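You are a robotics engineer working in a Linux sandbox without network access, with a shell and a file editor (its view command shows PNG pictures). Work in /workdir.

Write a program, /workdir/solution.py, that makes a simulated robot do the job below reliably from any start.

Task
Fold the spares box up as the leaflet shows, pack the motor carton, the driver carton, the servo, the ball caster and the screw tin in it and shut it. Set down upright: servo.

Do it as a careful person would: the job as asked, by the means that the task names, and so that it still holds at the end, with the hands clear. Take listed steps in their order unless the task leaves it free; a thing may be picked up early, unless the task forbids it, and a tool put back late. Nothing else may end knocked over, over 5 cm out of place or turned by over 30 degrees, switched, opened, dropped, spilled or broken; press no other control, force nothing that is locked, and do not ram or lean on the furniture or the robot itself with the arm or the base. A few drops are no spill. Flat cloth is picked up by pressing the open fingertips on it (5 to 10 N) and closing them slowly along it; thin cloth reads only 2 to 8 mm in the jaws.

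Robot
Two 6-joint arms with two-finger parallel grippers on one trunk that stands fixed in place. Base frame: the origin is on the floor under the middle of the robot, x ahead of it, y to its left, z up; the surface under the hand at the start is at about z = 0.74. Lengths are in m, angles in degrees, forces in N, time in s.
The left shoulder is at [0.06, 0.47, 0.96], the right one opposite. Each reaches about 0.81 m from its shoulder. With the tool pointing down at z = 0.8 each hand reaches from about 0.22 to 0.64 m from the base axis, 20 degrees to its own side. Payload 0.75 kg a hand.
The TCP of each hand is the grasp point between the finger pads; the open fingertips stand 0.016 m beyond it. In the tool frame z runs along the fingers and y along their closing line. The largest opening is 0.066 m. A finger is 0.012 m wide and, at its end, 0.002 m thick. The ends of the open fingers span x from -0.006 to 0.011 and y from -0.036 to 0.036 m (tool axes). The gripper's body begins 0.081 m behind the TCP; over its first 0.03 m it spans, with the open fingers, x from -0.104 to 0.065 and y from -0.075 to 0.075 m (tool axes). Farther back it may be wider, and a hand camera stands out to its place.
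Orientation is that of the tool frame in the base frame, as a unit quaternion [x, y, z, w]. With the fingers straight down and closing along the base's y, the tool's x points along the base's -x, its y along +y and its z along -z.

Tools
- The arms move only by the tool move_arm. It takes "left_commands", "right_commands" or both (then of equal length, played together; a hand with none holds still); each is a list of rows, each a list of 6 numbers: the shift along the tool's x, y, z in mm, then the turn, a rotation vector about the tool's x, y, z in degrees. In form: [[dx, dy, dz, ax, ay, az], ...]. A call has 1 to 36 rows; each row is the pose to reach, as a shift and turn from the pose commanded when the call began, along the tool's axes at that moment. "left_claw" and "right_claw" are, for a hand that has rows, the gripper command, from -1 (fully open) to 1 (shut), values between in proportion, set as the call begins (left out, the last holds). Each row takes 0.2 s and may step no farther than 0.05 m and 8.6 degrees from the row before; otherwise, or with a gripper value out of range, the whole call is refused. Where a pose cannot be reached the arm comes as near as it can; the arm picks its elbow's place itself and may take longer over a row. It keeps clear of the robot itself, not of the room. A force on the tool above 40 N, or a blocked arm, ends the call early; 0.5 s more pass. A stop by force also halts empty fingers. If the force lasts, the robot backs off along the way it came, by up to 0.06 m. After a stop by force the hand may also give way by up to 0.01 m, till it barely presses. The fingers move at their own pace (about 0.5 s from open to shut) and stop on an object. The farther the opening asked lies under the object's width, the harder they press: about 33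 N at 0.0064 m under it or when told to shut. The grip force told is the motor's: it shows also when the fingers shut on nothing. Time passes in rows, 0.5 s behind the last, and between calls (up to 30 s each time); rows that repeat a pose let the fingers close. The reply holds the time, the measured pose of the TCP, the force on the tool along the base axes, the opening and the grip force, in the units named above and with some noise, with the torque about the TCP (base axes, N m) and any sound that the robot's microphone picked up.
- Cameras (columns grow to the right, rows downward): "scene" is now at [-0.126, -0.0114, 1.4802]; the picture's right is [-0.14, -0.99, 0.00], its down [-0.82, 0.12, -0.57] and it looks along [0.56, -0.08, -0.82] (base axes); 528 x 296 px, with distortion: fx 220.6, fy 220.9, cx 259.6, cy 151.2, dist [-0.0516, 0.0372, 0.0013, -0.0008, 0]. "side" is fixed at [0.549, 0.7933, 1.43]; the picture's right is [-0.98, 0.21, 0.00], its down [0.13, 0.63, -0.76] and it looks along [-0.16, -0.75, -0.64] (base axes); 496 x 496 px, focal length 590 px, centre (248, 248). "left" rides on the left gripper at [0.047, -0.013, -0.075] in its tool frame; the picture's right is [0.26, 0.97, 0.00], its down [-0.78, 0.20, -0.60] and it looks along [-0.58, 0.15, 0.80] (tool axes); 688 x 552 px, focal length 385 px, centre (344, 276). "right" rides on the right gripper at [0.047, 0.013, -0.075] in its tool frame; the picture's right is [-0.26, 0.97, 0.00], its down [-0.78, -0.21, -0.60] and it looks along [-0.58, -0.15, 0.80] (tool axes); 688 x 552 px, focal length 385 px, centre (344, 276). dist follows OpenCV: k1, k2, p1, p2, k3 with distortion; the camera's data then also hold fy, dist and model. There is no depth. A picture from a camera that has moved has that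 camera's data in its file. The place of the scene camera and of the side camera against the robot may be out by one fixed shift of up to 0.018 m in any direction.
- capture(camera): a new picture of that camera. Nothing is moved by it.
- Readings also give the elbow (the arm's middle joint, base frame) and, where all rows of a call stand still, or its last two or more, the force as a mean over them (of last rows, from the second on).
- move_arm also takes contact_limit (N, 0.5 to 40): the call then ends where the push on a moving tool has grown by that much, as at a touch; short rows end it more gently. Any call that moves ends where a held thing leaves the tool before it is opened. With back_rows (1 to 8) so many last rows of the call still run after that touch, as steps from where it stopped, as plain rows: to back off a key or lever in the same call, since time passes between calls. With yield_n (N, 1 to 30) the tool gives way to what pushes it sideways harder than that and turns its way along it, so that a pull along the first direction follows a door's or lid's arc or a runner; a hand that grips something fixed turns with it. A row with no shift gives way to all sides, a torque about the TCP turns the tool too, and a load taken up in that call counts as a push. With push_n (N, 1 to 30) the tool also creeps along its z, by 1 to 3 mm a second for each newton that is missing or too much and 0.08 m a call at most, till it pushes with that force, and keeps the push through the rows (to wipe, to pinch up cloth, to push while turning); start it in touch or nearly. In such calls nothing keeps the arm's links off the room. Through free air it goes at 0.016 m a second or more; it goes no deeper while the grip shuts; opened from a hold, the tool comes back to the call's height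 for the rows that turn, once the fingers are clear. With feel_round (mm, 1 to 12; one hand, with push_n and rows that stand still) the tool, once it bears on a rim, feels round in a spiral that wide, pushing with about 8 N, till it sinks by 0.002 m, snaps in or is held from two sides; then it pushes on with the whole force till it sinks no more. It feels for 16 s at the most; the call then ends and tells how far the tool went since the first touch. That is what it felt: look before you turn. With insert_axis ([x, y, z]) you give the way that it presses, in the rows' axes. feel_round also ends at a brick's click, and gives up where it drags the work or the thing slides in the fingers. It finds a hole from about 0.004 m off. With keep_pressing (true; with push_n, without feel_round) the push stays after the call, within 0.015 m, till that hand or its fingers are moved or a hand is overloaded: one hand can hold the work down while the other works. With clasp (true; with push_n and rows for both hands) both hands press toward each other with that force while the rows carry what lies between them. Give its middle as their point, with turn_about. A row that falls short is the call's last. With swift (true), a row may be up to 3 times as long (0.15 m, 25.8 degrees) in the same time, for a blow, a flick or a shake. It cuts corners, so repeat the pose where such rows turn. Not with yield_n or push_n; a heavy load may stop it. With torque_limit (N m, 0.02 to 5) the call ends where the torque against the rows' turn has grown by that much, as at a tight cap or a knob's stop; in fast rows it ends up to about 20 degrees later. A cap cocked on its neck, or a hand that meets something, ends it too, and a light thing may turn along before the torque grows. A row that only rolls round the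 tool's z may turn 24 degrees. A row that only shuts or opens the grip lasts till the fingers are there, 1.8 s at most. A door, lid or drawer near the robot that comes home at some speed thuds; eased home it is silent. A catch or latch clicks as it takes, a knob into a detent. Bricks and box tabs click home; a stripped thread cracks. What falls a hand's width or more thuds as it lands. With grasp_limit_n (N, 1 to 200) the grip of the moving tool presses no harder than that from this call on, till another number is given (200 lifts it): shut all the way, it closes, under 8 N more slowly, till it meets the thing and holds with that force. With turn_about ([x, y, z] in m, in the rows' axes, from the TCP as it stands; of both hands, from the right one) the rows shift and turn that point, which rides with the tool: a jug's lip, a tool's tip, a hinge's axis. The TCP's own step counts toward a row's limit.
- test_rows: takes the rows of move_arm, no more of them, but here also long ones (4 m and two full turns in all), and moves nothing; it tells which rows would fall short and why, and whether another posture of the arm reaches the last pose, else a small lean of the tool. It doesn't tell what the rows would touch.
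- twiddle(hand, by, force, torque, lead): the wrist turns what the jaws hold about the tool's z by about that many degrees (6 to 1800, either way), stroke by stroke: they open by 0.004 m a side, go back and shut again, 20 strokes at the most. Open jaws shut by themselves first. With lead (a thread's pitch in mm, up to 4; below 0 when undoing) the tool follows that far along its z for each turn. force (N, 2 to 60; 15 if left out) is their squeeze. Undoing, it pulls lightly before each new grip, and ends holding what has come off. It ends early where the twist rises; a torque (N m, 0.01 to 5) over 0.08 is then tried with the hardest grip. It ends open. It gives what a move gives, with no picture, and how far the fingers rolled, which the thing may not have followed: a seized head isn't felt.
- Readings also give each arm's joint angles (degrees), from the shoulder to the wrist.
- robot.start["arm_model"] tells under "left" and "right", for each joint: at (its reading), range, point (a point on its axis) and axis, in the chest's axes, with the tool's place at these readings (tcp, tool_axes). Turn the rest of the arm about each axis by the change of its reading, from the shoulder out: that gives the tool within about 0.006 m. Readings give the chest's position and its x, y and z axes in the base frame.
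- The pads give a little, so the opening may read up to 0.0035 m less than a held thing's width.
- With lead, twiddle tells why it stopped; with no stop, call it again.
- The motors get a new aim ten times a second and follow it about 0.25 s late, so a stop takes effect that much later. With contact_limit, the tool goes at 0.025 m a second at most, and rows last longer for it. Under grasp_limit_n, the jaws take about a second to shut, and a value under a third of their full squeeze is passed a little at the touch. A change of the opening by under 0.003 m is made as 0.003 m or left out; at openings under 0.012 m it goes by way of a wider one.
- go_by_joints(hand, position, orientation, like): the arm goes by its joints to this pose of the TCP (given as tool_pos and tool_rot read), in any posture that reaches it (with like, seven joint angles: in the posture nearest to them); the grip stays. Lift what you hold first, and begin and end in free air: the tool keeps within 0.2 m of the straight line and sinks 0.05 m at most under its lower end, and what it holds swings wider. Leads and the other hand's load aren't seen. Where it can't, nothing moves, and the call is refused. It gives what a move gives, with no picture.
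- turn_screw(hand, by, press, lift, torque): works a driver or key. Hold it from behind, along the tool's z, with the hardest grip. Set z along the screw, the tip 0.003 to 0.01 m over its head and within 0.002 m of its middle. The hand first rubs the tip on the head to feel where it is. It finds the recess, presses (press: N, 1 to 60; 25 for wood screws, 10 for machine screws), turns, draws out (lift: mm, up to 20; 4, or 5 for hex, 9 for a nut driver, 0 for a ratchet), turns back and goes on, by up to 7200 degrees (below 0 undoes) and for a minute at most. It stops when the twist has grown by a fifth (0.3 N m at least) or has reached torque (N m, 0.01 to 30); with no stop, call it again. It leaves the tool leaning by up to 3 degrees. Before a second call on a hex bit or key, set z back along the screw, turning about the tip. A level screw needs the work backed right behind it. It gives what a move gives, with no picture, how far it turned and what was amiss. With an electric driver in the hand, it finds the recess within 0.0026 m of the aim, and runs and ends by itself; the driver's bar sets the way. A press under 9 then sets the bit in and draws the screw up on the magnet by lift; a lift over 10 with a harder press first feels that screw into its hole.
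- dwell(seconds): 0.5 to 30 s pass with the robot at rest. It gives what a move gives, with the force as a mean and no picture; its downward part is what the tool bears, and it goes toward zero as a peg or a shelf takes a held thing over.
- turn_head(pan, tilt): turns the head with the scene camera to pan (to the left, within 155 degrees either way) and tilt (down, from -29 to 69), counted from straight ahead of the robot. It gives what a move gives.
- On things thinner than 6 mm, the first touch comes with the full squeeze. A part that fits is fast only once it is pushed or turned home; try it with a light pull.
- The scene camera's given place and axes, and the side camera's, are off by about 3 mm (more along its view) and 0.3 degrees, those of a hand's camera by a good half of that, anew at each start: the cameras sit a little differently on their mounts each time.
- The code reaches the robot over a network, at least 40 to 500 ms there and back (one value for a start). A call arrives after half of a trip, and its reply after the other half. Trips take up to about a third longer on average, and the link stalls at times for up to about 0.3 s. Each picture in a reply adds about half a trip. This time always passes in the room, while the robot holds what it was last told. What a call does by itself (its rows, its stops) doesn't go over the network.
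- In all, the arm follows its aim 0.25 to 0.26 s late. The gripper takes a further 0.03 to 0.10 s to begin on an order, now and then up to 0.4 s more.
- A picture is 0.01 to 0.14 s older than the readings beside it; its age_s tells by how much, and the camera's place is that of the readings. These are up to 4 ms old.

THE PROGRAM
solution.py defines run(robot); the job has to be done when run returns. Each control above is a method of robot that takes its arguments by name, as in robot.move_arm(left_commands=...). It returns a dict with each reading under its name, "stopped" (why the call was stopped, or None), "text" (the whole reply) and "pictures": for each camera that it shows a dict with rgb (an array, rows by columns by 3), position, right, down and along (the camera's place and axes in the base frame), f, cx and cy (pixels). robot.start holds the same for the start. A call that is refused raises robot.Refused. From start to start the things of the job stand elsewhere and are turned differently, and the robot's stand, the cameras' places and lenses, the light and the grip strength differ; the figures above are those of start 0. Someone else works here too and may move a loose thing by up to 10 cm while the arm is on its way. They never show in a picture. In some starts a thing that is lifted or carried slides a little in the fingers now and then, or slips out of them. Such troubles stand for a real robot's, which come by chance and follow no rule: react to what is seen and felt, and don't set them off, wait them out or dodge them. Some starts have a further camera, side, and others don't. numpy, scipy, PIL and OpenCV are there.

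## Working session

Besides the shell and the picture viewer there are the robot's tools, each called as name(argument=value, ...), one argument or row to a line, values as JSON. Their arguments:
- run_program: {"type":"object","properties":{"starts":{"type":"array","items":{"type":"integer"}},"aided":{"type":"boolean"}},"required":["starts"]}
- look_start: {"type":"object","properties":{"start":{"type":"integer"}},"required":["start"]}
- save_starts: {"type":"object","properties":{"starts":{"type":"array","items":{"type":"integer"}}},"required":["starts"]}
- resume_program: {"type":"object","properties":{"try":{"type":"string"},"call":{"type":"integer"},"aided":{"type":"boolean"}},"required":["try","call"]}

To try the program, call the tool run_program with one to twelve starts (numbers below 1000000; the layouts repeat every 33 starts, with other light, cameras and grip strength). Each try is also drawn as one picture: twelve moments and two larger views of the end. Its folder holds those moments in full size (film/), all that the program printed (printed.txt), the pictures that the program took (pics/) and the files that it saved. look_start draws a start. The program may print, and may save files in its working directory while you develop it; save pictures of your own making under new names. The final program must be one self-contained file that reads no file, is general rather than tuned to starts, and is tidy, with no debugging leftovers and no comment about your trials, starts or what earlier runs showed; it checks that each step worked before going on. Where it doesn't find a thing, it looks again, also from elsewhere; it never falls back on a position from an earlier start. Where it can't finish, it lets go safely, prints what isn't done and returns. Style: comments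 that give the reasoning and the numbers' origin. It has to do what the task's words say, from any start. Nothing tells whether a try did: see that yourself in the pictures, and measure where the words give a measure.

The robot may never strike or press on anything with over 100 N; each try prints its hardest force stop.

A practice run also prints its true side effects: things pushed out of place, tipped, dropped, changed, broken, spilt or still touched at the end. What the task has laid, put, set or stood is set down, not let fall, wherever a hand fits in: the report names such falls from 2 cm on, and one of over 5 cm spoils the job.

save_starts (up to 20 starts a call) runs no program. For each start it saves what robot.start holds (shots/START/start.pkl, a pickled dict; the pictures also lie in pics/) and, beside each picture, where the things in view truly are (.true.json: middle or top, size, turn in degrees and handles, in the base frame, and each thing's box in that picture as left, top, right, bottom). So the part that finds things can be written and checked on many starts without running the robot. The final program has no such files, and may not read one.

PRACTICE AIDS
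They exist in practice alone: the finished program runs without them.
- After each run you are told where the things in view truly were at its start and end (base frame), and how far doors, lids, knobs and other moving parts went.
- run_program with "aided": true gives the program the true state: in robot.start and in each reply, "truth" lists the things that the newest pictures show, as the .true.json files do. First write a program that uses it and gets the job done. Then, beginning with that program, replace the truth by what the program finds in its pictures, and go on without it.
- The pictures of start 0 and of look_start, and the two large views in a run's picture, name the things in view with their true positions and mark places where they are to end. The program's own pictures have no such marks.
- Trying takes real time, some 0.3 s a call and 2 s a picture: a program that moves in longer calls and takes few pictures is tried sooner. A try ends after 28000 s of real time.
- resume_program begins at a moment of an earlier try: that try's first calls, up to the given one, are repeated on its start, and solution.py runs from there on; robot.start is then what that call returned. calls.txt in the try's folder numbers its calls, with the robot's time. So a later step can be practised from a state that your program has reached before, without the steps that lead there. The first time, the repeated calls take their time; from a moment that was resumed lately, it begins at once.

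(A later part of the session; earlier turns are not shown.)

```bash
cd /workdir; cat src/d_see.py src/e_watch.py
```

```text
# ---------------------------------------------------------------- seeing the card

class View:
    """One picture and the true pose of its camera. Colours are in units of the table's."""

    def __init__(self, picture, camera, spread=(0.001, 0.15 * DEG)):
        self.camera = camera
        self.spread = np.repeat(spread, 3)      # how far that pose may be out
        self.focal = np.array([picture["f"], picture.get("fy", picture["f"])])
        self.centre = np.array([picture["cx"], picture["cy"]]) - 0.5
        self.dist = picture.get("dist", [0] * 5)
        rgb = cv2.GaussianBlur(picture["rgb"].astype(np.float32), (0, 0), 0.7) + 5
        # Whatever the light, log(red / blue) is 0.45 to 0.75 on the table and 0.45 less on card.
        tint = np.log(rgb[..., 0] / rgb[..., 2])
        wood = (abs(tint - 0.6) < 0.25) & (rgb[..., 1] > 55)
        self.rgb = rgb / (np.median(rgb[wood], 0) if wood.any() else np.float32([125, 95, 70]))
        self.shape = tint.shape

    def project(self, P, camera=None):
        Q = apply(inv(self.camera if camera is None else camera), P)
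        x, y = np.moveaxis(np.clip(Q[..., :2] / np.maximum(Q[..., 2:], 0.01), -8, 8), -1, 0)
        k1, k2, p1, p2, k3 = self.dist
        r = np.minimum(x * x + y * y, 2.5)      # the polynomial only holds inside the picture
        g = 1 + r * (k1 + r * (k2 + r * k3))
        return np.stack([x * g + 2 * p1 * x * y + p2 * (r + 2 * x * x),
                         y * g + 2 * p2 * x * y + p1 * (r + 2 * y * y)], -1) * self.focal + self.centre

    def colours(self, pixels):
        """Colours at these pixels; black outside the picture."""
        return cv2.remap(self.rgb, pixels.astype(np.float32), None, cv2.INTER_LINEAR,
                         borderValue=(0.01,) * 3)

    def cover(self, polygons, camera=None):
        mask = np.zeros(self.shape, np.uint8)
        for P in polygons:
            cv2.fillPoly(mask, [np.round(self.project(P, camera) * 8).astype(np.int32)], 1, shift=3)
        return mask


def is_wood(c):
    return (abs(np.log(c[..., 2] / c[..., 0])) < 0.17) & (c[..., 1] > 0.4)


def is_card(c):
    return (abs(np.log(c[..., 2] / c[..., 0]) - 0.47) < 0.22) & (c[..., 1] > 0.85)


def faces(box, angles):
    """Both faces of every panel as polygons in the base frame."""
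    frames = fold(angles)
    return [apply(box, apply(frames[name], [(u, v, z) for u, v in PANELS[name][3]]) / 1000)
            for name in PANELS for z in (0, CARD)]


def edge_points(step=4):
    """Points along every panel's outline: its panel, place, way along and way out."""
    rows = []
    for k, (_, _, _, outline) in enumerate(PANELS.values()):
        A = np.array(outline, float)
        B = np.roll(A, -1, 0)
        sense = np.sign(np.sum(A[:, 0] * B[:, 1] - A[:, 1] * B[:, 0]))
        for a, b in zip(A, B):
            length = np.linalg.norm(b - a)
            if length > 6:
                t = (b - a) / length
                rows += [[k, *(a + t * s), 0, *t, 0, sense * t[1], -sense * t[0], 0]
                         for s in np.linspace(2.5, length - 2.5, max(2, int(length / step)))]
    rows = np.array(rows)
    return rows[:, 0].astype(int), rows[:, 1:4], rows[:, 4:7], rows[:, 7:]


EDGES = edge_points()


def placed(box, angles, panel, P):
    """Points of the flat blank (mm), each on the panel of that number, in the base frame."""
    F = np.array(list(fold(angles).values()))[panel]
    return apply(box, (np.einsum("nij,nj->ni", F[:, :3, :3], P) + F[:, :3, 3]) / 1000)


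def skyline(view, box, angles):
    """The edge points that stand against the background: panel, point, pixel and normal."""
    panel, P, along, out = EDGES
    low, high, ahead, beyond = (placed(box, angles, panel, P + d) for d in (0, CARD * Z, along, out))
    inside = np.sum((high - low) * (view.camera[:3, 3] - low), 1, keepdims=True) > 0    # which face shows
    low, high, ahead, beyond = map(view.project, (low, high, ahead, beyond))
    t = ahead - low
    normal = t[:, ::-1] * (1, -1) / (np.linalg.norm(t, axis=1, keepdims=True) + 1e-9)
    normal *= np.sign(np.sum(normal * (beyond - low), 1, keepdims=True))
    # The cut edge is mostly brown, so the white ends close to the face that shows.
    hidden = inside == (np.sum(normal * (high - low), 1, keepdims=True) > 0)
    height = 0.5 + np.where(inside, 1, -1) * np.where(hidden, 0.35, 0.12)
    pixel = low + height * (high - low)
    mask = view.cover(faces(box, angles))
    keep = np.all((pixel > 6) & (pixel < np.array(view.shape[::-1]) - 7), 1)
    for d in (2.5, 5):
        col, row = np.round(np.where(keep[:, None], pixel + d * normal, 0)).astype(int).T
        keep &= mask[row, col] == 0
    return panel[keep], (P + height * CARD * Z)[keep], pixel[keep], normal[keep]


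def find_edges(view, pixel, normal, reach):
    """How far along each normal (pixels) card gives way to table; NaN where it does not."""
    s = np.arange(-np.ceil(reach.max()) - 3, np.ceil(reach.max()) + 3.1, 0.5)
    c = view.colours(pixel[:, None] + normal[:, None] * s[:, None])
    # Blue less red is zero on the table, in shadow too, and mixes linearly across an edge.
    pale = c[..., 2] - c[..., 0]
    drop = (pale[:, 4:-8] - pale[:, 8:-4]) * (is_card(c[:, :-12]) & is_wood(c[:, 12:]))
    s = s[6:-6]
    best = np.argmax(drop * (abs(s) <= reach[:, None]) / (1 + (s / reach[:, None]) ** 2), 1)
    near = np.clip(best[:, None] + np.arange(-3, 4), 0, len(s) - 1)
    rows = np.arange(len(best))[:, None]
    slope = np.maximum(pale[:, 4:-8] - pale[:, 8:-4], 0)[rows, near] ** 2
    offset = np.sum(slope * s[near], 1) / (slope.sum(1) + 1e-9) + 0.23   # the shaded cut eats into the white
    return np.where((drop[rows[:, 0], best] > 0.08) & (abs(s[best]) <= reach), offset, np.nan)


def fit(views, box, angles, spread, loose):
    """Move the box, its `loose` creases and the cameras till the outline lies on the card's edges.

    `spread` (m, radians) and `loose` (degrees for each crease) say how far these may be out.
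    Returns the box, the angles, the share of the seen edges that fit, and the covariance.
    """
    names, cameras = list(loose), [v.camera for v in views]
    scale = np.concatenate([[spread[0], spread[0], spread[1]], list(loose.values()),
                            *(v.spread for v in views)])

    def unpack(x):
        y = x * scale
        bent = {**angles, **{n: angles[n] + d for n, d in zip(names, y[3:])}}
        return (box @ twist([y[0], y[1], 0, 0, 0, y[2]]), bent,
                [c @ twist(t) for c, t in zip(cameras, y[3 + len(names):].reshape(-1, 6))])

    x, n = np.zeros(len(scale)), len(scale)
    for doubt in (2.5, 1.5, 0.9, 0.5, 0.25, 0.12, 0.06, 0.03, 0):
        B, A, C = unpack(x)
        nudged = [unpack(x + 0.01 * e) for e in np.eye(n)]
        rows, misses, widths = [np.zeros((0, n))], [[]], [[]]
        for k, view in enumerate(views):
            view.camera = C[k]
            panel, P, pixel, normal = skyline(view, B, A)
            if len(P):
                J = np.stack([np.sum((view.project(placed(b, a, panel, P), c[k]) - pixel) * normal, 1)
                              for b, a, c in nudged], 1) / 0.01
                reach = np.clip(doubt * np.linalg.norm(J, axis=1), 3, 50)
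                miss = find_edges(view, pixel, normal, reach)
                seen = np.isfinite(miss)
                rows.append(J[seen]), misses.append(miss[seen]), widths.append(reach[seen] / 4)
        J, miss, width = np.vstack(rows), np.concatenate(misses), np.concatenate(widths)
        step = np.zeros(n)
        for _ in range(4):
            # Cauchy weights; neighbouring points err alike, so each counts as if 2 pixels sure.
            w = 1 / (1 + ((miss - J @ step) / width) ** 2) / np.maximum(2, width) ** 2
            H = J.T @ (J * w[:, None]) + np.eye(n)
            step = np.linalg.solve(H, J.T @ (w * miss) - x)
        x += step
    B, A, C = unpack(x)
    for view, camera in zip(views, C):
        view.camera = camera
    return B, A, int(np.sum(abs(miss - J @ step) < 1.2)), np.linalg.inv(H) * np.outer(scale, scale)


CELL = 0.004            # the table as a grid: rows run along x, columns along y
GRID = np.stack(np.meshgrid(np.arange(0.05, 0.85, CELL), np.arange(-0.55, 0.75, CELL), [TABLE],
                            indexing="ij"), -1)[:, :, 0]


def cells(P):
    return (np.asarray(P)[..., 1::-1] - GRID[0, 0, 1::-1]) / CELL


def cast(P, eye):
    """Where the rays from the eye through these points meet the table."""
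    return eye + (P - eye) * (eye[2] - TABLE) / np.maximum(eye[2] - P[..., 2:], 0.02)


def grid_cover(polygons):
    mask = np.zeros(GRID.shape[:2], np.uint8)
    for P in polygons:
        cv2.fillPoly(mask, [np.round(cells(P) * 8).astype(np.int32)], 1, shift=3)
    return mask


def search(view, box, angles, reach, turns, brown=1):
    """Slide the box's shape over the table to where it is card within and table round about."""
    c = view.colours(view.project(GRID))
    wood, card = np.float32(is_wood(c)), np.float32(is_card(c) * brown)
    n, found = int(reach / CELL), []
    wood, card = (np.pad(a, n) for a in (wood, card))
    for a in turns:
        B = box @ pose(turn(UP, a * DEG))
        shape = grid_cover([cast(P, view.camera[:3, 3]) for P in faces(B, angles)])
        ring = cv2.dilate(shape, np.ones((7, 7))) - shape
        band = shape - cv2.erode(shape, np.ones((7, 7)))
        score = (cv2.matchTemplate(wood, np.float32(ring) - shape, cv2.TM_CCORR)
                 + cv2.matchTemplate(card, np.float32(band) - 0.7 * np.float32(ring), cv2.TM_CCORR))
        i, j = np.unravel_index(score.argmax(), score.shape)
        found.append((score.max() / (ring.sum() + band.sum()), shifted(B, np.r_[i - n, j - n, 0] * CELL)))
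    return max(found, key=lambda f: f[0])


# ---------------------------------------------------------------- knowing where things are

# Views for the calibration: place on the blank, distance, lean back and aside, roll. They
# were picked by covariance analysis to leave about 0.6 mm at the fingertips during the work.
POSTURES = ((0, 0.3, 10, 0, 50), (0.04, 0.35, 10, -25, 100), (0.08, 0.3, 60, -25, 100),
            (0, 0.35, 45, -45, -50), (0.08, 0.35, 10, -45, 0), (0, 0.25, 60, 0, -150),
            (0.08, 0.3, 10, 25, -100), (0, 0.3, -10, 25, -50), (0.08, 0.3, -10, 45, 50),
            (0.08, 0.25, 10, 45, 150), (0.08, 0.35, 30, 25, 50))
ITEM_HEIGHT = 0.032      # of the tallest loose thing, which may stand anywhere
FLAT = dict.fromkeys(CREASES, 0.0)
# Corners of the gripper's slide and of its two cameras (tool frame), from the hand's pictures.
HULL = np.array([(x, y, z) for xs, ys, zs in (((-35, 0, 35), range(-78, 79, 26), (-112, -75)),
                                              ((-120, -88, -55), (-22, 0, 22), (-150, -95)),
                                              ((65,), (-28, 28), (-100, -78)))
                 for x in xs for y in ys for z in zs]) / 1000


PLATFORM = np.where(GRID[..., 0] < 0.19, 0.1, 0)      # the robot's own, beside the table


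def hand_points(T, width=OPEN):
    """Points on the hand's outside. The fingers widen by 0.026 m over their 0.076 m."""
    fingers = [(x + k * flare, side * (width / 2 + y * (0.002 + k * 0.026)), 0.016 - k * 0.076)
               for side in (-1, 1) for k in (0, 0.15, 0.3, 0.5, 0.75, 1)
               for x, flare in ((0, -0.034), (0.01, 0.018)) for y in (0, 1)]
    return apply(T, np.vstack([fingers, HULL]))


def lookup(grid, P):
    col, row = np.round(cells(P)).astype(int).T
    return grid[np.clip(row, 0, grid.shape[0] - 1), np.clip(col, 0, grid.shape[1] - 1)]


def stated(picture):
    axes = np.stack([picture[k] for k in ("right", "down", "along")], 1)
    return pose(Rot.from_matrix(axes).as_matrix(), picture["position"])


def on_table(x, y, degrees):
    return pose(turn(UP, degrees * DEG), (x, y, TABLE))


class Watcher(Body):
    """Calibrates the arms on the flat blank, then keeps track of the box and its creases."""

    def __init__(self, robot):
        super().__init__(robot)
        self.head_error = np.zeros(6)
        self.box, self.angles = on_table(0.42, 0.12, 0), dict(FLAT)
        # Heights over the table. Till it is seen, the leaflet is taken to be as near as can be.
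        self.ground = np.maximum(np.clip(2 * (GRID[..., 0] - 0.53), 0, 0.3), PLATFORM)

    def picture(self, name):
        return self.robot.capture(camera=name)["pictures"][name]

    def view(self, name):
        if name == "scene":
            picture = self.picture(name)
            self.head = stated(picture)
            return View(picture, self.head @ twist(self.head_error), (0.0005, 0.02 * DEG))
        # Shut fingers would hide much; the wrist settles while they open.
        self.grip(name, OPEN, grasp_limit_n=200)
        arm = self.arms[name]
        view = View(self.picture(name), arm.camera(arm.q))
        fingers = hand_points(arm.now, arm.width)[:-len(HULL)].reshape(2, -1, 3)
        for finger in fingers:
            outline = cv2.convexHull(view.project(finger).round().astype(np.int32))
            cv2.fillConvexPoly(view.rgb, outline, (0.01,) * 3)
        return view

    def reaches(self, hand, T, bent=14):
        """Whether T is well within reach, with the wrist `bent` enough to turn every way."""
        arm = self.arms[hand]
        q, miss = arm.solve(T, arm.posture(T))
        spare = np.ptp(arm.limits, axis=1) / 2 - abs(q - arm.limits.mean(1))
        return miss < 0.001 and q[2] > 12 * DEG and q[4] >= bent * DEG and spare.min() > 4 * DEG

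    def heights(self, least=ITEM_HEIGHT):
        """How high things stand over each cell, with 0.016 m to spare round the box."""
        card = np.zeros(self.ground.shape, np.float32)
        for P in faces(self.box, self.angles):
            card = np.maximum(card, grid_cover([P]) * np.float32(P[:, 2].max() - TABLE))
        return np.maximum(np.maximum(self.ground, least), cv2.dilate(card, np.ones((9, 9))))

    def room(self, T, heights, width=OPEN):
        P = hand_points(T, width)
        return np.min(P[:, 2] - TABLE - lookup(heights, P))

    def travel(self, hand, T, depth=2):
        """Go by the joints; where that would swing the hand into something, by a point above."""
        arm, heights = self.arms[hand], self.heights()
        way = [arm.actual(q) for q in np.linspace(arm.q, arm.solve(T, arm.posture(T))[0], 13)]
        room = [self.room(W, heights) for W in way]
        worst = int(np.argmin(room))
        if depth and room[worst] < min(0.03, room[0] - 0.004, room[-1] - 0.004):
            inward = unit((arm.shoulder - way[worst][:3, 3]) * (1, 1, 0))
            for k in np.arange(0.04, 0.2, 0.02):
                via = shifted(way[worst], k * (UP + 0.5 * inward))
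                if self.room(via, heights) > 0.05 and self.reaches(hand, via, 0):
                    self.travel(hand, via, depth - 1)
                    return self.travel(hand, T, depth - 1)
        self.jump(hand, T)

    def viewpoint(self, hand, target, distance, back=0, aside=0, roll=0):
        """Tool pose from which the hand's camera sees the target, clear of the fingers.

        The hand leans `back` towards its shoulder and `aside`, and further back if it must.
        """
        arm = self.arms[hand]
        out, heights = unit((target - arm.shoulder) * (1, 1, 0)), self.heights()
        across = np.cross(UP, out)
        for more, farther in sorted(product(range(0, 48, 8), (0, 0.04, 0.08)), key=lambda c: c[0] + 200 * c[1]):
            along = np.tan(min(back + more, 65) * DEG) * out + np.tan(aside * DEG) * across - UP
            R = tool_axes(along, across) @ turn(Z, roll * DEG)
            sight = (distance + farther) * unit([-0.42, 0.11 * arm.side, 0.9])
            T = pose(R, target - R @ (arm.mount[:3, 3] + sight))
            if self.room(T, heights) > 0.035 and self.reaches(hand, T, 0):
                return T

    def above(self, T, way=UP, least=0.0):
        """The pose moved that way till the hand is clear of everything."""
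        heights = self.heights()
        for k in np.arange(least, 0.2, 0.01):
            if self.room(shifted(T, k * way), heights) > 0.02:
                break
        return shifted(T, k * way)

    def rise(self, hand):
        T = self.above(self.arms[hand].now)
        if apart(T, self.arms[hand].now)[0] > 0.005:
            self.follow({hand: [T]}, hold=0, relax=False)

    def away(self, hand):
        """Take the arm out of the other's way and out of the head camera's view of the work."""
        side = self.arms[hand].side
        self.rise(hand)
        self.travel(hand, pose(tool_axes([0.1, 0, -1], V), [0.33, 0.5 * side, 1.02]))

    def find_blank(self):
        for pan, tilt in ((5, 55), (20, 50), (-10, 60)):
            self.take(self.robot.turn_head(pan=pan, tilt=tilt))
            view = self.view("scene")
            score, box = search(view, on_table(0.42, 0.12, 0), FLAT, 0.3, range(-60, 61, 3))
            if score > 0.55:
                self.box = fit([view], box, FLAT, (0.006, 2 * DEG), {})[0]
                return view
        raise GiveUp("the flat blank is not to be seen")

    def sighting(self, name, view):
        """The camera's pose against the flat blank, and the matrix that weighs its error."""
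        view.spread = np.repeat([0.012, 2.5 * DEG], 3)
        _, _, count, cov = fit([view], self.box, FLAT, (1e-6, 1e-6), {})
        if count < 70:
            return []
        weight = np.linalg.inv(np.linalg.cholesky(cov[3:, 3:] / 4 + np.diag(np.repeat([2e-4, 4e-4], 3) ** 2)))
        return [(name, self.head if name == "scene" else self.arms[name].q, inv(self.box) @ view.camera, weight)]

    def adjust(self, sightings, box):
        """The errors of arms and head, and the blank's place, that explain all sightings."""
        spread = np.r_[Arm.SPREAD, Arm.SPREAD, [0.009] * 3, [0.3 * DEG] * 3, 0.03, 0.03, 0.1]
        own = {"left": np.arange(20), "right": np.arange(20, 40), "scene": np.arange(40, 46)}

        def place(e):
            return box @ twist([*e[46:48], 0, 0, 0, e[48]])

        def miss(x, name, reading, seen, weight):
            e = x * spread
            camera = reading @ twist(e[own[name]]) if name == "scene" else self.arms[name].camera(reading, e[own[name]])
            E = inv(place(e) @ seen) @ camera
            return weight @ np.r_[E[:3, 3], rotvec(E)]

        x, nudge = np.zeros(len(spread)), 1e-4 * np.eye(len(spread))
        for k in range(5):
            misses = np.array([miss(x, *s) for s in sightings])
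            H, g = np.eye(len(x)), x.copy()
            for s, r in zip(sightings, misses):
                J = np.zeros((6, len(x)))
                for i in (*own[s[0]], 46, 47, 48):
                    J[:, i] = (miss(x + nudge[i], *s) - r) / 1e-4
                w = 1 if k < 2 else 1 / (1 + r @ r / 36)    # once it is near, outliers count less
                H, g = H + w * J.T @ J, g + w * J.T @ r
            x -= np.linalg.solve(H, g)
        e = x * spread
        self.box, self.head_error = place(e), e[own["scene"]]
        for hand in HANDS:
            self.arms[hand].errors = e[own[hand]]
        return misses

    def calibrate(self):
        """Show the flat blank to each hand's camera in postures as varied as the work's."""
        for hand in HANDS:
            self.grip(hand, OPEN)
            self.away(hand)
        for _ in range(3):
            first = self.find_blank()
            box, sightings = self.box, self.sighting("scene", first)
            for hand in HANDS:
                arm = self.arms[hand]
                for k, (v, distance, back, aside, roll) in enumerate(POSTURES):
                    target = apply(self.box, [0, 0.02 + v * arm.side, 0])
                    T = self.viewpoint(hand, target, distance, back, aside * arm.side, roll * arm.side)
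                    if T is None:
                        continue
                    self.travel(hand, T)
                    view = self.view(hand)
                    reach = 0.08 if k == 0 else 0.024
                    found = search(view, self.box, FLAT, reach, np.linspace(-125, 125, 11) * reach)[1]
                    view.camera = self.box @ inv(found) @ view.camera
                    sightings += self.sighting(hand, view)
                    if k % 3 == 0:
                        misses = self.adjust(sightings, box)
                self.away(hand)
            misses = self.adjust(sightings, box)
            self.report(sightings, misses)
            before = self.box
            view = self.find_blank()
            names = [s[0] for s, m in zip(sightings, misses) if np.linalg.norm(m) < 8]
            # If someone has shifted the blank meanwhile, the sightings do not belong together.
            if apart(before, self.box)[0] < 0.003 and min(map(names.count, HANDS)) >= 5:
                return self.survey(view, first=True)
        raise GiveUp("the hands' cameras do not agree about the blank")

    def survey(self, view, first=False):
        """Map what is bare of the brown table and of the grey bench to its right."""
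        c, x = view.colours(view.project(GRID)), GRID[..., 0]
        blank = cv2.dilate(grid_cover(faces(self.box, self.angles)), np.ones((5, 5))) > 0
        wood = (is_wood(c) & (c[..., 1] > 0.7) | blank) & (x > 0.24)
        seam = int(np.argmax(wood[(x[:, 0] > 0.27) & (x[:, 0] < 0.78)].mean(0) > 0.4))
        grey = np.median(c[(x[:, 0] > 0.27) & (x[:, 0] < 0.78), max(seam - 10, 0):max(seam - 2, 1)], (0, 1))
        bench = np.all(abs(np.log(c / grey)) < 0.14, -1)
        bench[:, seam:] = False
        self.seam, self.plain = GRID[0, seam, 1], wood | bench
        self.plain[:, seam - 2:seam + 2] = self.plain[:, seam - 3, None] & self.plain[:, seam + 2, None]
        if first:
            # The leaflets face the robot and lean back by 29 degrees, so they rise with the distance.
            tall = cv2.morphologyEx(np.uint8(~self.plain & (x > 0.5)), cv2.MORPH_OPEN, np.ones((31, 5)))
            rise = np.minimum(np.cumsum(cv2.dilate(tall, np.ones((3, 5))), 0) * CELL * 1.9, 0.3)
            self.ground = np.maximum(rise, PLATFORM)
            # Only where the table is known to be brown does white mean card.
            self.brown = cv2.erode(cv2.morphologyEx(np.uint8(wood), cv2.MORPH_CLOSE, np.ones((21, 21))),
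                                   np.ones((3, 3))) * (rise == 0)
            self.last_seen = c

    def evidence(self, view):
        """For each pixel, +1 for card before the brown table and -1 for the bare table."""
        rims = cv2.findContours(np.uint8(self.brown), cv2.RETR_EXTERNAL, cv2.CHAIN_APPROX_NONE)[0]
        known = view.cover([GRID[r[:, 0, 1], r[:, 0, 0]] for r in rims])
        tint = np.log(view.rgb[..., 2] / view.rgb[..., 0])      # 0.32 where they mix half and half
        valid = (tint > -0.17) & (tint < 0.75) & (view.rgb[..., 1] > np.interp(tint, [0.1, 0.3], [0.4, 0.85]))
        return np.clip((tint - 0.32) / 0.15, -1, known) * valid

    def look(self, ranges={}, far=False, close=True):
        """Measure the box, and the creases that may lie anywhere in their `ranges`.

        The head's camera looks across the box and the left hand's along it. The `far` side
        wall rises along both lines of sight, unless the hand goes right over it.
        """
        views = []
        if close:
            self.rise("left")
            target = apply(self.box, [0.05 * far, 0.03, 0.02])
            self.travel("left", self.viewpoint("left", target, 0.42, 12, -10, 40 + 30 * far))
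            views.append(self.view("left"))
        views.append(self.view("scene"))
        box, angles = self.track(views, ranges)
        shape = self.evidence(views[-1])[views[-1].cover(faces(box, angles)) > 0]
        if np.mean(shape < -0.5) > 0.15 or np.mean(shape > 0.5) < 0.15:
            raise Upset("the box does not look as it should")
        self.box, self.angles = box, angles
        self.last_seen = views[-1].colours(views[-1].project(GRID))

    def track(self, views, ranges):
        signs, cameras = [self.evidence(v) for v in views], [v.camera for v in views]

        def agreement(box, angles):
            shape = faces(box, angles)
            covered = sum(np.sum(e * v.cover(shape)) for e, v in zip(signs, views))
            # Where the pictures cannot tell, the expected angle wins.
            return covered - 3 * sum(abs(angles[n] - self.angles[n]) for n in ranges)

        def fitted(box, angles, doubt):
            for view, camera in zip(views, cameras):
                view.camera = camera
            loose = {n: doubt if n in ranges else 0.7 for n in CREASES if n in ranges or abs(angles[n]) > 3}
            return fit(views, box, angles, (0.005, 1.5 * DEG), loose)[:2]

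        def refine(box):
            # Most of the outline does not depend on the doubtful creases, so the box comes first.
            box, angles = fitted(box, self.angles, 10)
            for name in list(ranges) * 2:
                angles = max([{**angles, name: a} for a in [np.clip(angles[name], *ranges[name]),
                                                            *np.arange(*ranges[name], 4.0)]],
                             key=lambda a: agreement(box, a))
            found = fitted(box, angles, 3)
            return agreement(*found), found

        score, best = refine(self.box)
        slid = search(views[-1], self.box, best[1], 0.14, range(-36, 37, 3), self.brown)[1]
        gap, turned = apart(slid, best[0])
        if gap > 0.008 or turned > 3 * DEG:
            best = max((score, best), refine(slid), key=lambda found: found[0])[1]
        # A crease that was bent right over comes to rest more repeatably than it can be seen.
        angles = {n: best[1][n] if n in ranges and (a < 60 or abs(best[1][n] - a) > 10) else a
                  for n, a in self.angles.items()}
        return fitted(best[0], angles, 0.7)[0], angles

    def has_moved(self):
        """Whether table shows where the last look had card: someone has shifted the box."""
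        view = self.view("scene")
        shape = grid_cover([cast(P, view.camera[:3, 3]) for P in faces(self.box, self.angles)])
        bare = is_card(self.last_seen) & is_wood(view.colours(view.project(GRID))) & (shape > 0)
        return bare.sum() > 40
```

```bash
cd /workdir; cat src/f_fold.py
```

```text
# ---------------------------------------------------------------- folding

def lean(du=0.0, dv=0.0):
    """Direction of the fingers when the hand leans over towards +u and +v (degrees)."""
    return -unit([np.tan(du * DEG), np.tan(dv * DEG), 1])


def about(T, point, axis, angle):
    R = turn(unit(axis), angle * DEG)
    return pose(R, point - R @ point) @ T


def rest(bent):
    """Angle to which a crease springs back after it was bent that far (measured on this card)."""
    return 0.55 * bent - 4


def fingertip(side, width):
    """End of one finger's pad in the tool frame."""
    return TIP + (0, side * width / 2, 0)


class Folder(Watcher):
    """The steps that turn the blank into a box. self.box is its pose, self.angles its creases."""

    def at(self, p, along, closing, tip=TIP):
        """Tool pose that puts `tip` on the point p (mm); all directions in the box frame."""
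        R = self.box[:3, :3] @ tool_axes(along, closing)
        return pose(R, apply(self.box, np.divide(p, 1000)) - R @ tip)

    def where(self, hand, tip=TIP):
        return apply(inv(self.box) @ self.arms[hand].now, tip) * 1000

    def spot(self, panel, point, angle=None):
        """A point of the flat blank where it is now, or with that panel folded to `angle`."""
        angles = self.angles if angle is None else {**self.angles, panel: angle}
        return apply(fold(angles)[panel], point)

    def come(self, hand, T, width, way=UP, check=True):
        """Cross over above everything, see that the box is still there, and come straight to T."""
        self.rise(hand)
        self.travel(hand, self.above(T, way, 0.04))
        if check and self.has_moved():
            raise Upset("the box has been moved")
        self.follow({hand: [T]}, claws={hand: width}, free=True, grasp_limit_n=200)

    def pin(self, hand, point, along, closing, force=10, width=0):
        """Hold the card down on the table with the shut fingers."""
        self.come(hand, self.at([*point, 14], along, closing), width)
        self.follow({hand: [self.at([*point, 6], along, closing)]}, push={hand: -UP * force})

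    def drag(self, places):
        """Press the open fingertips on the flat blank's middle and lead it through these poses."""
        hand, arm = "left", self.arms["left"]
        out = apply(self.box, [0, 0.035, 0]) - arm.shoulder
        out = self.box[:3, :3].T @ unit(out * (1, 1, 0))
        for back in (0, 15, 30, 45):
            T = self.at([0, 35 if self.angles['side', FAR] < 45 else 15, CARD], np.tan(back * DEG) * out - Z, np.cross(Z, out))
            poses = [B @ inv(self.box) @ T for B in places]
            if all(self.reaches(hand, shifted(P, UP * 0.04)) for P in [T, *poses]):
                break
        self.come(hand, shifted(T, UP * 0.01), OPEN)
        self.follow({hand: [T]}, step=0.004, push={hand: -UP * 7})
        self.follow({hand: poses}, step=0.015, push={hand: -UP * 7}, hold=2, onward=True)
        short = (poses[-1] - arm.now)[:3, 3] * (1, 1, 0)        # the table's friction holds it back
        self.follow({hand: [shifted(poses[-1], np.clip(short, -0.015, 0.015))]}, onward=True, push={hand: -UP * 7})
        self.box = places[-1]

    def pinch(self, crease, out, length, closing, roll=44):
        """Bend a short panel up from flat: one finger holds its parent down, the other
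        presses on its edge, and the hand rolls about the first."""
        hand = "left"
        arm, side = self.arms[hand], np.sign(closing @ out)
        width = min(OPEN, (length + 13) / 1000)
        slant = 2.8 / (length + 10)     # the outer finger reaches down beside the card
        inside = np.r_[crease, CARD] - 8 * out
        T = self.at(inside, -Z - slant * out, closing, fingertip(-side, width))
        self.come(hand, shifted(T, UP * 0.011), width)
        self.settle(hand, shifted(T, UP * 0.007))
        self.follow({hand: [T]}, step=0.004, push={hand: -UP * 4})
        self.note("down %s %s" % (self.where(hand, fingertip(-side, width)).round(1), self.where(hand, fingertip(side, width)).round(1)))
        self.grip(hand, 0, rows=6, grasp_limit_n=5)
        self.note("shut %s %s" % (self.where(hand, fingertip(-side, arm.width)).round(1), self.where(hand, fingertip(side, arm.width)).round(1)))
        self.follow({hand: [T]}, step=0.004, push={hand: -UP * 14})
        self.grip(hand, 0, grasp_limit_n=8)
        pivot, axis = apply(arm.now, fingertip(-side, arm.width)), self.box[:3, :3] @ np.cross(out, Z)
        turns = [about(arm.now, pivot, axis, a) for a in np.r_[np.arange(1, 8), np.linspace(8, roll, 8)]]
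        self.follow({hand: turns}, step=0.004, push={hand: -UP * 14})
        self.note("pinched", hand)
        self.follow({hand: [shifted(arm.now, UP * 0.004)]}, hold=0)
        self.follow({hand: [shifted(arm.now, UP * 0.008)]}, claws={hand: OPEN}, grasp_limit_n=200)
        self.rise(hand)

    def roll(self, hand, crease, axis, angles, step=0.004, **extra):
        """Turn the hand, from its last aim, about a crease that lies on the table."""
        T, point = self.arms[hand].goal, apply(self.box, np.r_[crease, CARD / 2] / 1000)
        return self.follow({hand: [about(T, point, self.box[:3, :3] @ axis, a) for a in angles]},
                           step=step, onward=True, **extra)

    def tip_side(self, s):
        """Take the raised rear ear by its edges and tip the side wall up with it."""
        hand = "left"
        arm, start = self.arms[hand], self.angles["side", s]
        middle = self.spot(("ear", s, REAR), [115.5 * s, 98.5, CARD / 2])
        T = self.at([*middle[:2], 4.5], -Z, U)
        self.come(hand, shifted(T, UP * 0.011), 0.058)
        self.settle(hand, T)
        # A wall that is already partly up may stand up between the closing jaws. They stop
        # short of clamping it, which would swing the whole blank round by the ear's angle.
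        self.grip(hand, 0.013, rows=4)
        self.note("ear grip", hand)
        start, roll = (start, 54) if arm.width > 0.025 else (70, 40)
        self.roll(hand, (91.5 * s, 0), -s * V, np.linspace(0, roll, 10)[1:], push={hand: -UP * 3})
        self.take(self.robot.dwell(seconds=20 if start > 10 else 1))
        self.note("tipped", hand)
        # It is led back to where it rests; all the way if the wall has got between the jaws.
        back = min(0.45 * (start + roll) + 3, roll) if arm.width > 0.02 else roll
        self.roll(hand, (91.5 * s, 0), s * V, np.linspace(0, back, 5)[1:], step=0.008)
        self.grip(hand, 0.056)
        self.follow({hand: [shifted(arm.now, -arm.now[:3, 2] * 0.06)]})
        return rest(start + roll)

    def crease_side(self, s, place, roll=47):
        """Close the jaws on the side wall, which stands it up, and lay it over far beyond that."""
        hand = "left"
        edge = self.spot(("side", s), [137.5 * s, 0, 0])[0]
        middle = s * max(91.5, abs(edge) + 7 - 33)
        T = self.at([middle, 0, CARD], -Z, U)
        self.come(hand, shifted(T, UP * 0.011), OPEN)
        self.follow({hand: [T]}, step=0.004, push={hand: -UP * 3})
        self.grip(hand, 0, rows=5)
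        self.note("clamped", hand)
        self.carry(hand, place)
        self.roll(hand, (middle, 0), -s * V, np.linspace(0, roll, 10)[1:], push={hand: -UP * 5})
        self.note("over", hand)
        self.take(self.robot.dwell(seconds=30))
        self.note("held", hand)
        self.roll(hand, (middle, 0), s * V, np.linspace(0, roll + 3, 8)[1:], step=0.008)
        self.grip(hand, 0.04)
        self.rise(hand)

    def haul(self, place):
        """Take a standing side wall between the pads, which squares the box to them, and slide it."""
        goal = on_table(*place)
        for hand, s, du in product(HANDS, (FAR, NEAR), (0, 30, 55)):
            wall = fold(self.angles)["side", s]
            side = self.arms[hand].side
            T = self.at(apply(wall, [112 * s, 20 * side, CARD / 2]),
                        -s * wall[:3, 0] - np.tan(du * DEG) * side * V, side * -s * wall[:3, 2])
            if self.angles["side", s] > 65 and all(self.reaches(hand, B @ inv(self.box) @ shifted(T, UP * z))
                                                   for B in (self.box, goal) for z in (0, 0.06)):
                self.come(hand, T, 0.036)
                self.grip(hand, 0)
                self.carry(hand, place)
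                self.grip(hand, 0.024)
                return True
        return False

    def hold_ear(self, s, e, side, angle):
        """Tool pose with that ear between the pads; the wrist has the ear's whole turn before it."""
        frame = fold({("side", s): side, ("ear", s, e): angle})["ear", s, e]
        return self.at(apply(frame, [117.5 * s, 111.5 * e, CARD / 2]), -s * frame[:3, 0], -e * frame[:3, 2])

    def crease_ear(self, s, e, to=142):
        """Clamp the ear of a standing side wall and turn it in with the wrist, well past its place."""
        hand, side, start = "left", self.angles["side", s], self.angles["ear", s, e]
        self.come(hand, self.hold_ear(s, e, side, start), 0.03, check=False)
        self.grip(hand, 0)
        self.note("ear clamp", hand)
        self.follow({hand: [self.hold_ear(s, e, np.interp(a, [start, start + 40], [side, 87]), a)
                            for a in np.linspace(start, to, 22)]}, step=0.008)
        self.take(self.robot.dwell(seconds=20))
        self.note("ear over", hand)
        self.follow({hand: [self.hold_ear(s, e, np.interp(a, [80, to], [side, 87]), a)
                            for a in np.linspace(to, 80, 9)]}, step=0.01)
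        self.grip(hand, 0.024)
        self.rise(hand)

    def set_crease(self, e, ear, roll):
        """Hold the box by an ear and tip it over its front or rear edge: the table bends that crease."""
        hand, side = "left", ("side", ear[1])
        self.come(hand, self.hold_ear(*ear[1:], self.angles[side], self.angles[ear]), 0.03)
        self.grip(hand, 0)
        self.follow({hand: [self.hold_ear(*ear[1:], 88, 90)]}, step=0.005)
        self.roll(hand, (0, 76.5 * e), -e * U, np.linspace(0, roll, 12)[1:], step=0.015)
        self.take(self.robot.dwell(seconds=20))
        self.note("tipped", hand)
        self.roll(hand, (0, 76.5 * e), e * U, np.linspace(0, roll, 12)[1:], step=0.02)
        self.grip(hand, 0.024)
        self.rise(hand)

    def hold_side(self, place):
        """Take the near side wall and keep it upright, and the box down at its place."""
        wall = fold({("side", NEAR): 88.5})["side", NEAR]

        def hold(out=0):
            return self.at(apply(wall, [-106, 28, CARD / 2 - out]), wall[:3, 0] - 0.5 * V, wall[:3, 2])

        self.come("left", hold(4), 0.036)
        self.grip("left", 0)
        self.box = on_table(*place)
        self.follow({"left": [hold()]}, step=0.01)
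        self.settle("left", hold())
        self.follow({"left": [hold()]}, push={"left": -UP * 7})

    def roll_front(self):
        """The upper finger turns the inner wall over while the lower one backs the front wall."""
        hand = "right"
        start = [self.angles[n] for n in ("front", "rim", "inner")]

        def upper(angles, tilt, width, reach=35, back=0):
            edge = apply(fold(dict(zip(("front", "rim", "inner"), angles)))["inner"], [-20, -171.7, 0])
            slope = max(110 - tilt, sum(angles))
            reach = np.interp(sum(angles), [50, 90], [28, reach])
            tip = edge + (43.2 - reach) * np.array([0, np.cos(slope * DEG), -np.sin(slope * DEG)]) - back * V
            return self.at(tip, lean(0, -tilt), V, fingertip(1, width))

        self.come(hand, upper(start, 38, 0, back=14), 0, check=False)
        self.follow({hand: [upper(a, 38, 0) for a in (start, (35, 7, 6), (50, 11, 9))]}, step=0.008)
        self.note("third", hand)
        self.follow({hand: [upper((50, 11, 9), 38, 0.044)]}, onward=True, hold=2, relax=False)
        self.follow({hand: [upper(a, 38, 0.044) for a in ((58, 15, 12), (65, 20, 15))]}, step=0.008, onward=True, claws={hand: 0.044})
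        self.note("half", hand)
        push = self.press(hand, [upper(a, t, 0.044) for a, t in (
            ((71, 24, 19), 40), ((77, 28, 23), 42), ((81, 33, 27), 44), ((84, 37, 30), 44), ((86, 42, 36), 34),
            ((87, 48, 42), 25), ((88, 52, 46), 21), ((88, 56, 50), 19))], self.box[:3, :3] @ (0, 2, -1))
        push = self.press(hand, [upper(a, t, 0.034, r) for a, t, r in (
            ((88, 60, 54), 16, 28), ((88, 66, 60), 16, 30), ((88, 72, 66), 16, 32))], push, claws={hand: 0.034})
        push = self.press(hand, [upper((88, 72, 66), t, 0.034, 32) for t in (8, 0)], push)
        self.follow({hand: [self.at([-20, -66, 20], -Z, V)]}, claws={hand: 0.026}, onward=True, hold=2)
        self.note("narrow", hand)
        self.press(hand, [self.at([-20, -66, z], -Z, V) for z in (14, 9, 7)], (0, 0, -2))
        self.follow({hand: [self.at([-20, -73, 10], -Z, V)] * 3}, claws={hand: 0}, onward=True, hold=3)
        self.note("squeezed", hand)

    def lock_tabs(self):
        """The squeezed wall has its tabs over the slots. Held lightly, its inner half is dragged
        down by the pad, which gives nothing to the outer half, and the tabs click in."""
        hand, clicks = "right", self.clicks
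        for grip, push in ((3, 9), (4, 13), (6, 17)):
            self.grip(hand, 0.013)
            self.follow({hand: [self.at([-20, -73, 28], -Z, V)]}, step=0.01)
            self.grip(hand, 0, grasp_limit_n=200)
            self.grip(hand, 0, grasp_limit_n=grip)
            self.follow({hand: [self.at([-20, -73, 20], -Z, V)]}, push={hand: -UP * push}, step=0.003,
                        hold=2, onward=True)
            self.note("slid", hand)
            if self.clicks > clicks:
                break
        self.follow({hand: [self.arms[hand].now]}, claws={hand: 0.026}, grasp_limit_n=200, hold=3)
        self.follow({hand: [self.at([-20, -73, 62], -Z, V)]})
        self.follow({hand: [self.at([-20, -70, 56], -Z, V)]}, claws={hand: 0}, hold=3)
        for push in (8, 14):
            self.follow({hand: [self.at([-20, -70, 49], -Z, V)]}, push={hand: -UP * push}, step=0.004, hold=3)
        self.note("pressed", hand)
        self.rise(hand)
        return self.clicks > clicks

    def take_front(self, hand, u=0, width=0.03):
        """Clamp the finished front wall from above."""
        T = self.at([u, -73, 22], -Z, V)
        self.come(hand, T, width)
        self.grip(hand, 0)
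        return T

    def carry(self, hand, place):
        """Slide the box, which that hand holds, to a place (x, y, turn) and keep it down there."""
        goal = pose(turn(UP, place[2] * DEG), (*place[:2], TABLE))
        T = goal @ inv(self.box) @ self.arms[hand].goal
        self.follow({hand: [T]}, step=0.02)
        self.settle(hand, T)
        self.box = goal

    def set_back(self, place, roll=88):
        """Tip the tray over its rear edge, so that the table bends the back wall up."""
        hand = "left"
        self.take_front(hand)
        self.carry(hand, place)
        self.roll(hand, (0, 76.5), -U, np.linspace(0, roll, 16)[1:], step=0.02)
        self.take(self.robot.dwell(seconds=20))
        self.note("tipped", hand)
        self.roll(hand, (0, 76.5), U, np.linspace(0, roll, 16)[1:], step=0.025)
        self.grip(hand, 0.04)
        self.rise(hand)

    def hold_wing(self, s, angle, skew=25, back=0.0):
        frame = fold({**self.angles, ("wing", s): angle})["wing", s]
        along = -frame[:3, :3] @ (np.cos(skew * DEG) * V + np.sin(skew * DEG) * s * U)
        return self.at(apply(frame, [114 * s, 230, CARD / 2]) - back * along, along, s * frame[:3, 2])

    def crease_wing(self, s, to=150, wait=20):
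        """Clamp the wing from the lid's free end and turn it in with the wrist."""
        hand, start = "left", max(self.angles["wing", s], 15 * s)
        T = self.hold_wing(s, start)
        self.come(hand, T, 0.04, way=-T[:3, 2], check=False)
        self.grip(hand, 0)
        self.note("wing clamp", hand)
        self.follow({hand: [self.hold_wing(s, a) for a in np.linspace(start, to, 24)]}, step=0.008)
        self.note("wing over", hand)
        self.take(self.robot.dwell(seconds=wait))
        self.follow({hand: [self.hold_wing(s, a) for a in np.linspace(to, 88, 10)]}, step=0.01)
        self.grip(hand, 0.024)
        self.follow({hand: [self.hold_wing(s, 88, back=70)]})

    def hold_flap(self, back, angle, off=0.0):
        frame = fold({"back": back, "flap": angle})["flap"]
        return self.at(apply(frame, [0, 285 + off, CARD / 2]), -frame[:3, 1], -frame[:3, 2])

    def crease_flap(self, to=106):
        """Clamp the flap from its free edge and turn it over the lid."""
        hand, back = "left", self.angles["back"] + 0.75 * self.angles["lid"]
        T = self.hold_flap(back, 10)
        self.come(hand, T, 0.04, way=-T[:3, 2])
        self.grip(hand, 0)
        self.note("flap clamp", hand)
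        self.follow({hand: [self.hold_flap(back, a) for a in np.linspace(10, to, 24)]}, step=0.02)
        self.note("flap over", hand)
        self.take(self.robot.dwell(seconds=20))
        self.follow({hand: [self.hold_flap(back, a) for a in np.linspace(to, 62, 8)]}, step=0.02)
        self.grip(hand, 0.024)
        self.follow({hand: [self.hold_flap(back, 62, 60)]})

    def behind_lid(self, back, lid, off=0.0):
        frame = fold({"back": back, "lid": lid})["lid"]
        pitch = np.interp(back + lid, [35, 100], [5, 35]) * DEG
        reach = np.interp(back + lid, [50, 100], [232, 205])
        return self.at(apply(frame, [0, reach, -off]), [0, -np.cos(pitch), -np.sin(pitch)], -Z)

    def over_hinge(self, lid, off=0.0, width=0.06):
        """One fingertip on the lid and the other behind the back wall."""
        frame = fold({"back": 90, "lid": lid})["lid"]
        lower = np.array([0, 78.5 + off, 36])
        _, v, z = apply(inv(frame), lower)
        upper = apply(frame, [0, v + np.sqrt((1000 * width) ** 2 - z ** 2), 0])
        closing = unit(upper - lower)
        return self.at(upper, np.cross(U, closing), -closing, fingertip(-1, width))

    def before_front(self, off=0.0, height=24):
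        return self.at([0, -78.5 - off, height], lean(0, -45), -U)

    def shoehorn(self, v, tilt, height=52):
        return self.at([0, v - 2, height], lean(0, -tilt), V)

    def lift_lid(self):
        """With the right hand holding the front wall, the left one pushes the back wall upright."""
        back, lid = self.angles["back"], self.angles["lid"]
        T = self.behind_lid(back, lid, 12)
        self.rise("left")
        self.travel("left", shifted(T, UP * 0.05 - T[:3, 2] * 0.1))
        self.follow({"left": [shifted(T, -T[:3, 2] * 0.07), T]}, claws={"left": 0}, free=True)
        self.follow({"left": [self.behind_lid(b, np.interp(b, [back, back + 25], [lid, max(lid, 12)]))
                              for b in np.linspace(back, 90, 10)]}, step=0.015)
        self.note("up", "left")

    def shut(self):
        """Lower the lid while the right hand guides the flap in behind the front wall."""
        self.grip("right", 0.024)
        self.follow({"right": [shifted(self.arms["right"].now, UP * 0.05)]}, hold=0)
        self.follow({"right": [self.before_front(45, 75), self.before_front(25)]}, claws={"right": 0.06})
        self.follow({"right": [self.before_front(4)]}, step=0.006)
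        self.settle("right", self.before_front(3))
        self.note("stop", "right")
        T, start = self.arms["left"].goal, max(20, self.angles["lid"])
        self.follow({"left": [shifted(T, T[:3, 1] * 0.03)]}, claws={"left": 0.06}, step=0.01)
        self.follow({"left": [self.over_hinge(a, np.interp(a, [15, 50], [12, 0])) for a in np.linspace(start, 56, 8)]}, step=0.006, onward=True)
        self.note("lid 56", "left")
        push = self.press("left", [self.over_hinge(a) for a in (62, 67, 70, 70)], self.box[:3, :3] @ (0, -1, -3), most=10)
        self.follow({"right": [self.before_front(40), self.shoehorn(-115, 10)]}, claws={"right": 0})
        self.follow({"right": [self.shoehorn(-97, 8)]}, step=0.01)
        self.note("ready", "right")
        self.cap("side")
        self.press("right", [self.shoehorn(v, t) for v, t in ((-90, 8), (-84, 10), (-78, 13), (-72, 16), (-66, 20), (-64, 20), (-64, 20))], self.box[:3, :3] @ (0, 2, 0), most=8)
        self.note("pushed", "left")
        self.cap("side")
        push = self.press("left", [self.over_hinge(a) for a in (74, 78, 81, 83, 83)], push, most=14)
        self.follow({"right": [self.shoehorn(-72, 28, 75), self.shoehorn(-45, 28, 75)]}, step=0.015)
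        self.note("out", "right")
        self.press("right", [self.shoehorn(-45, 28, z) for z in (62, 54, 48, 46, 46)], (0, 0, -4), most=14)
        self.follow({"left": [shifted(self.arms["left"].now, self.box[:3, :3] @ (0, 0.02, 0.05))]})
        self.note("left off", "right")
        self.cap("side")
        self.rise("right")
```

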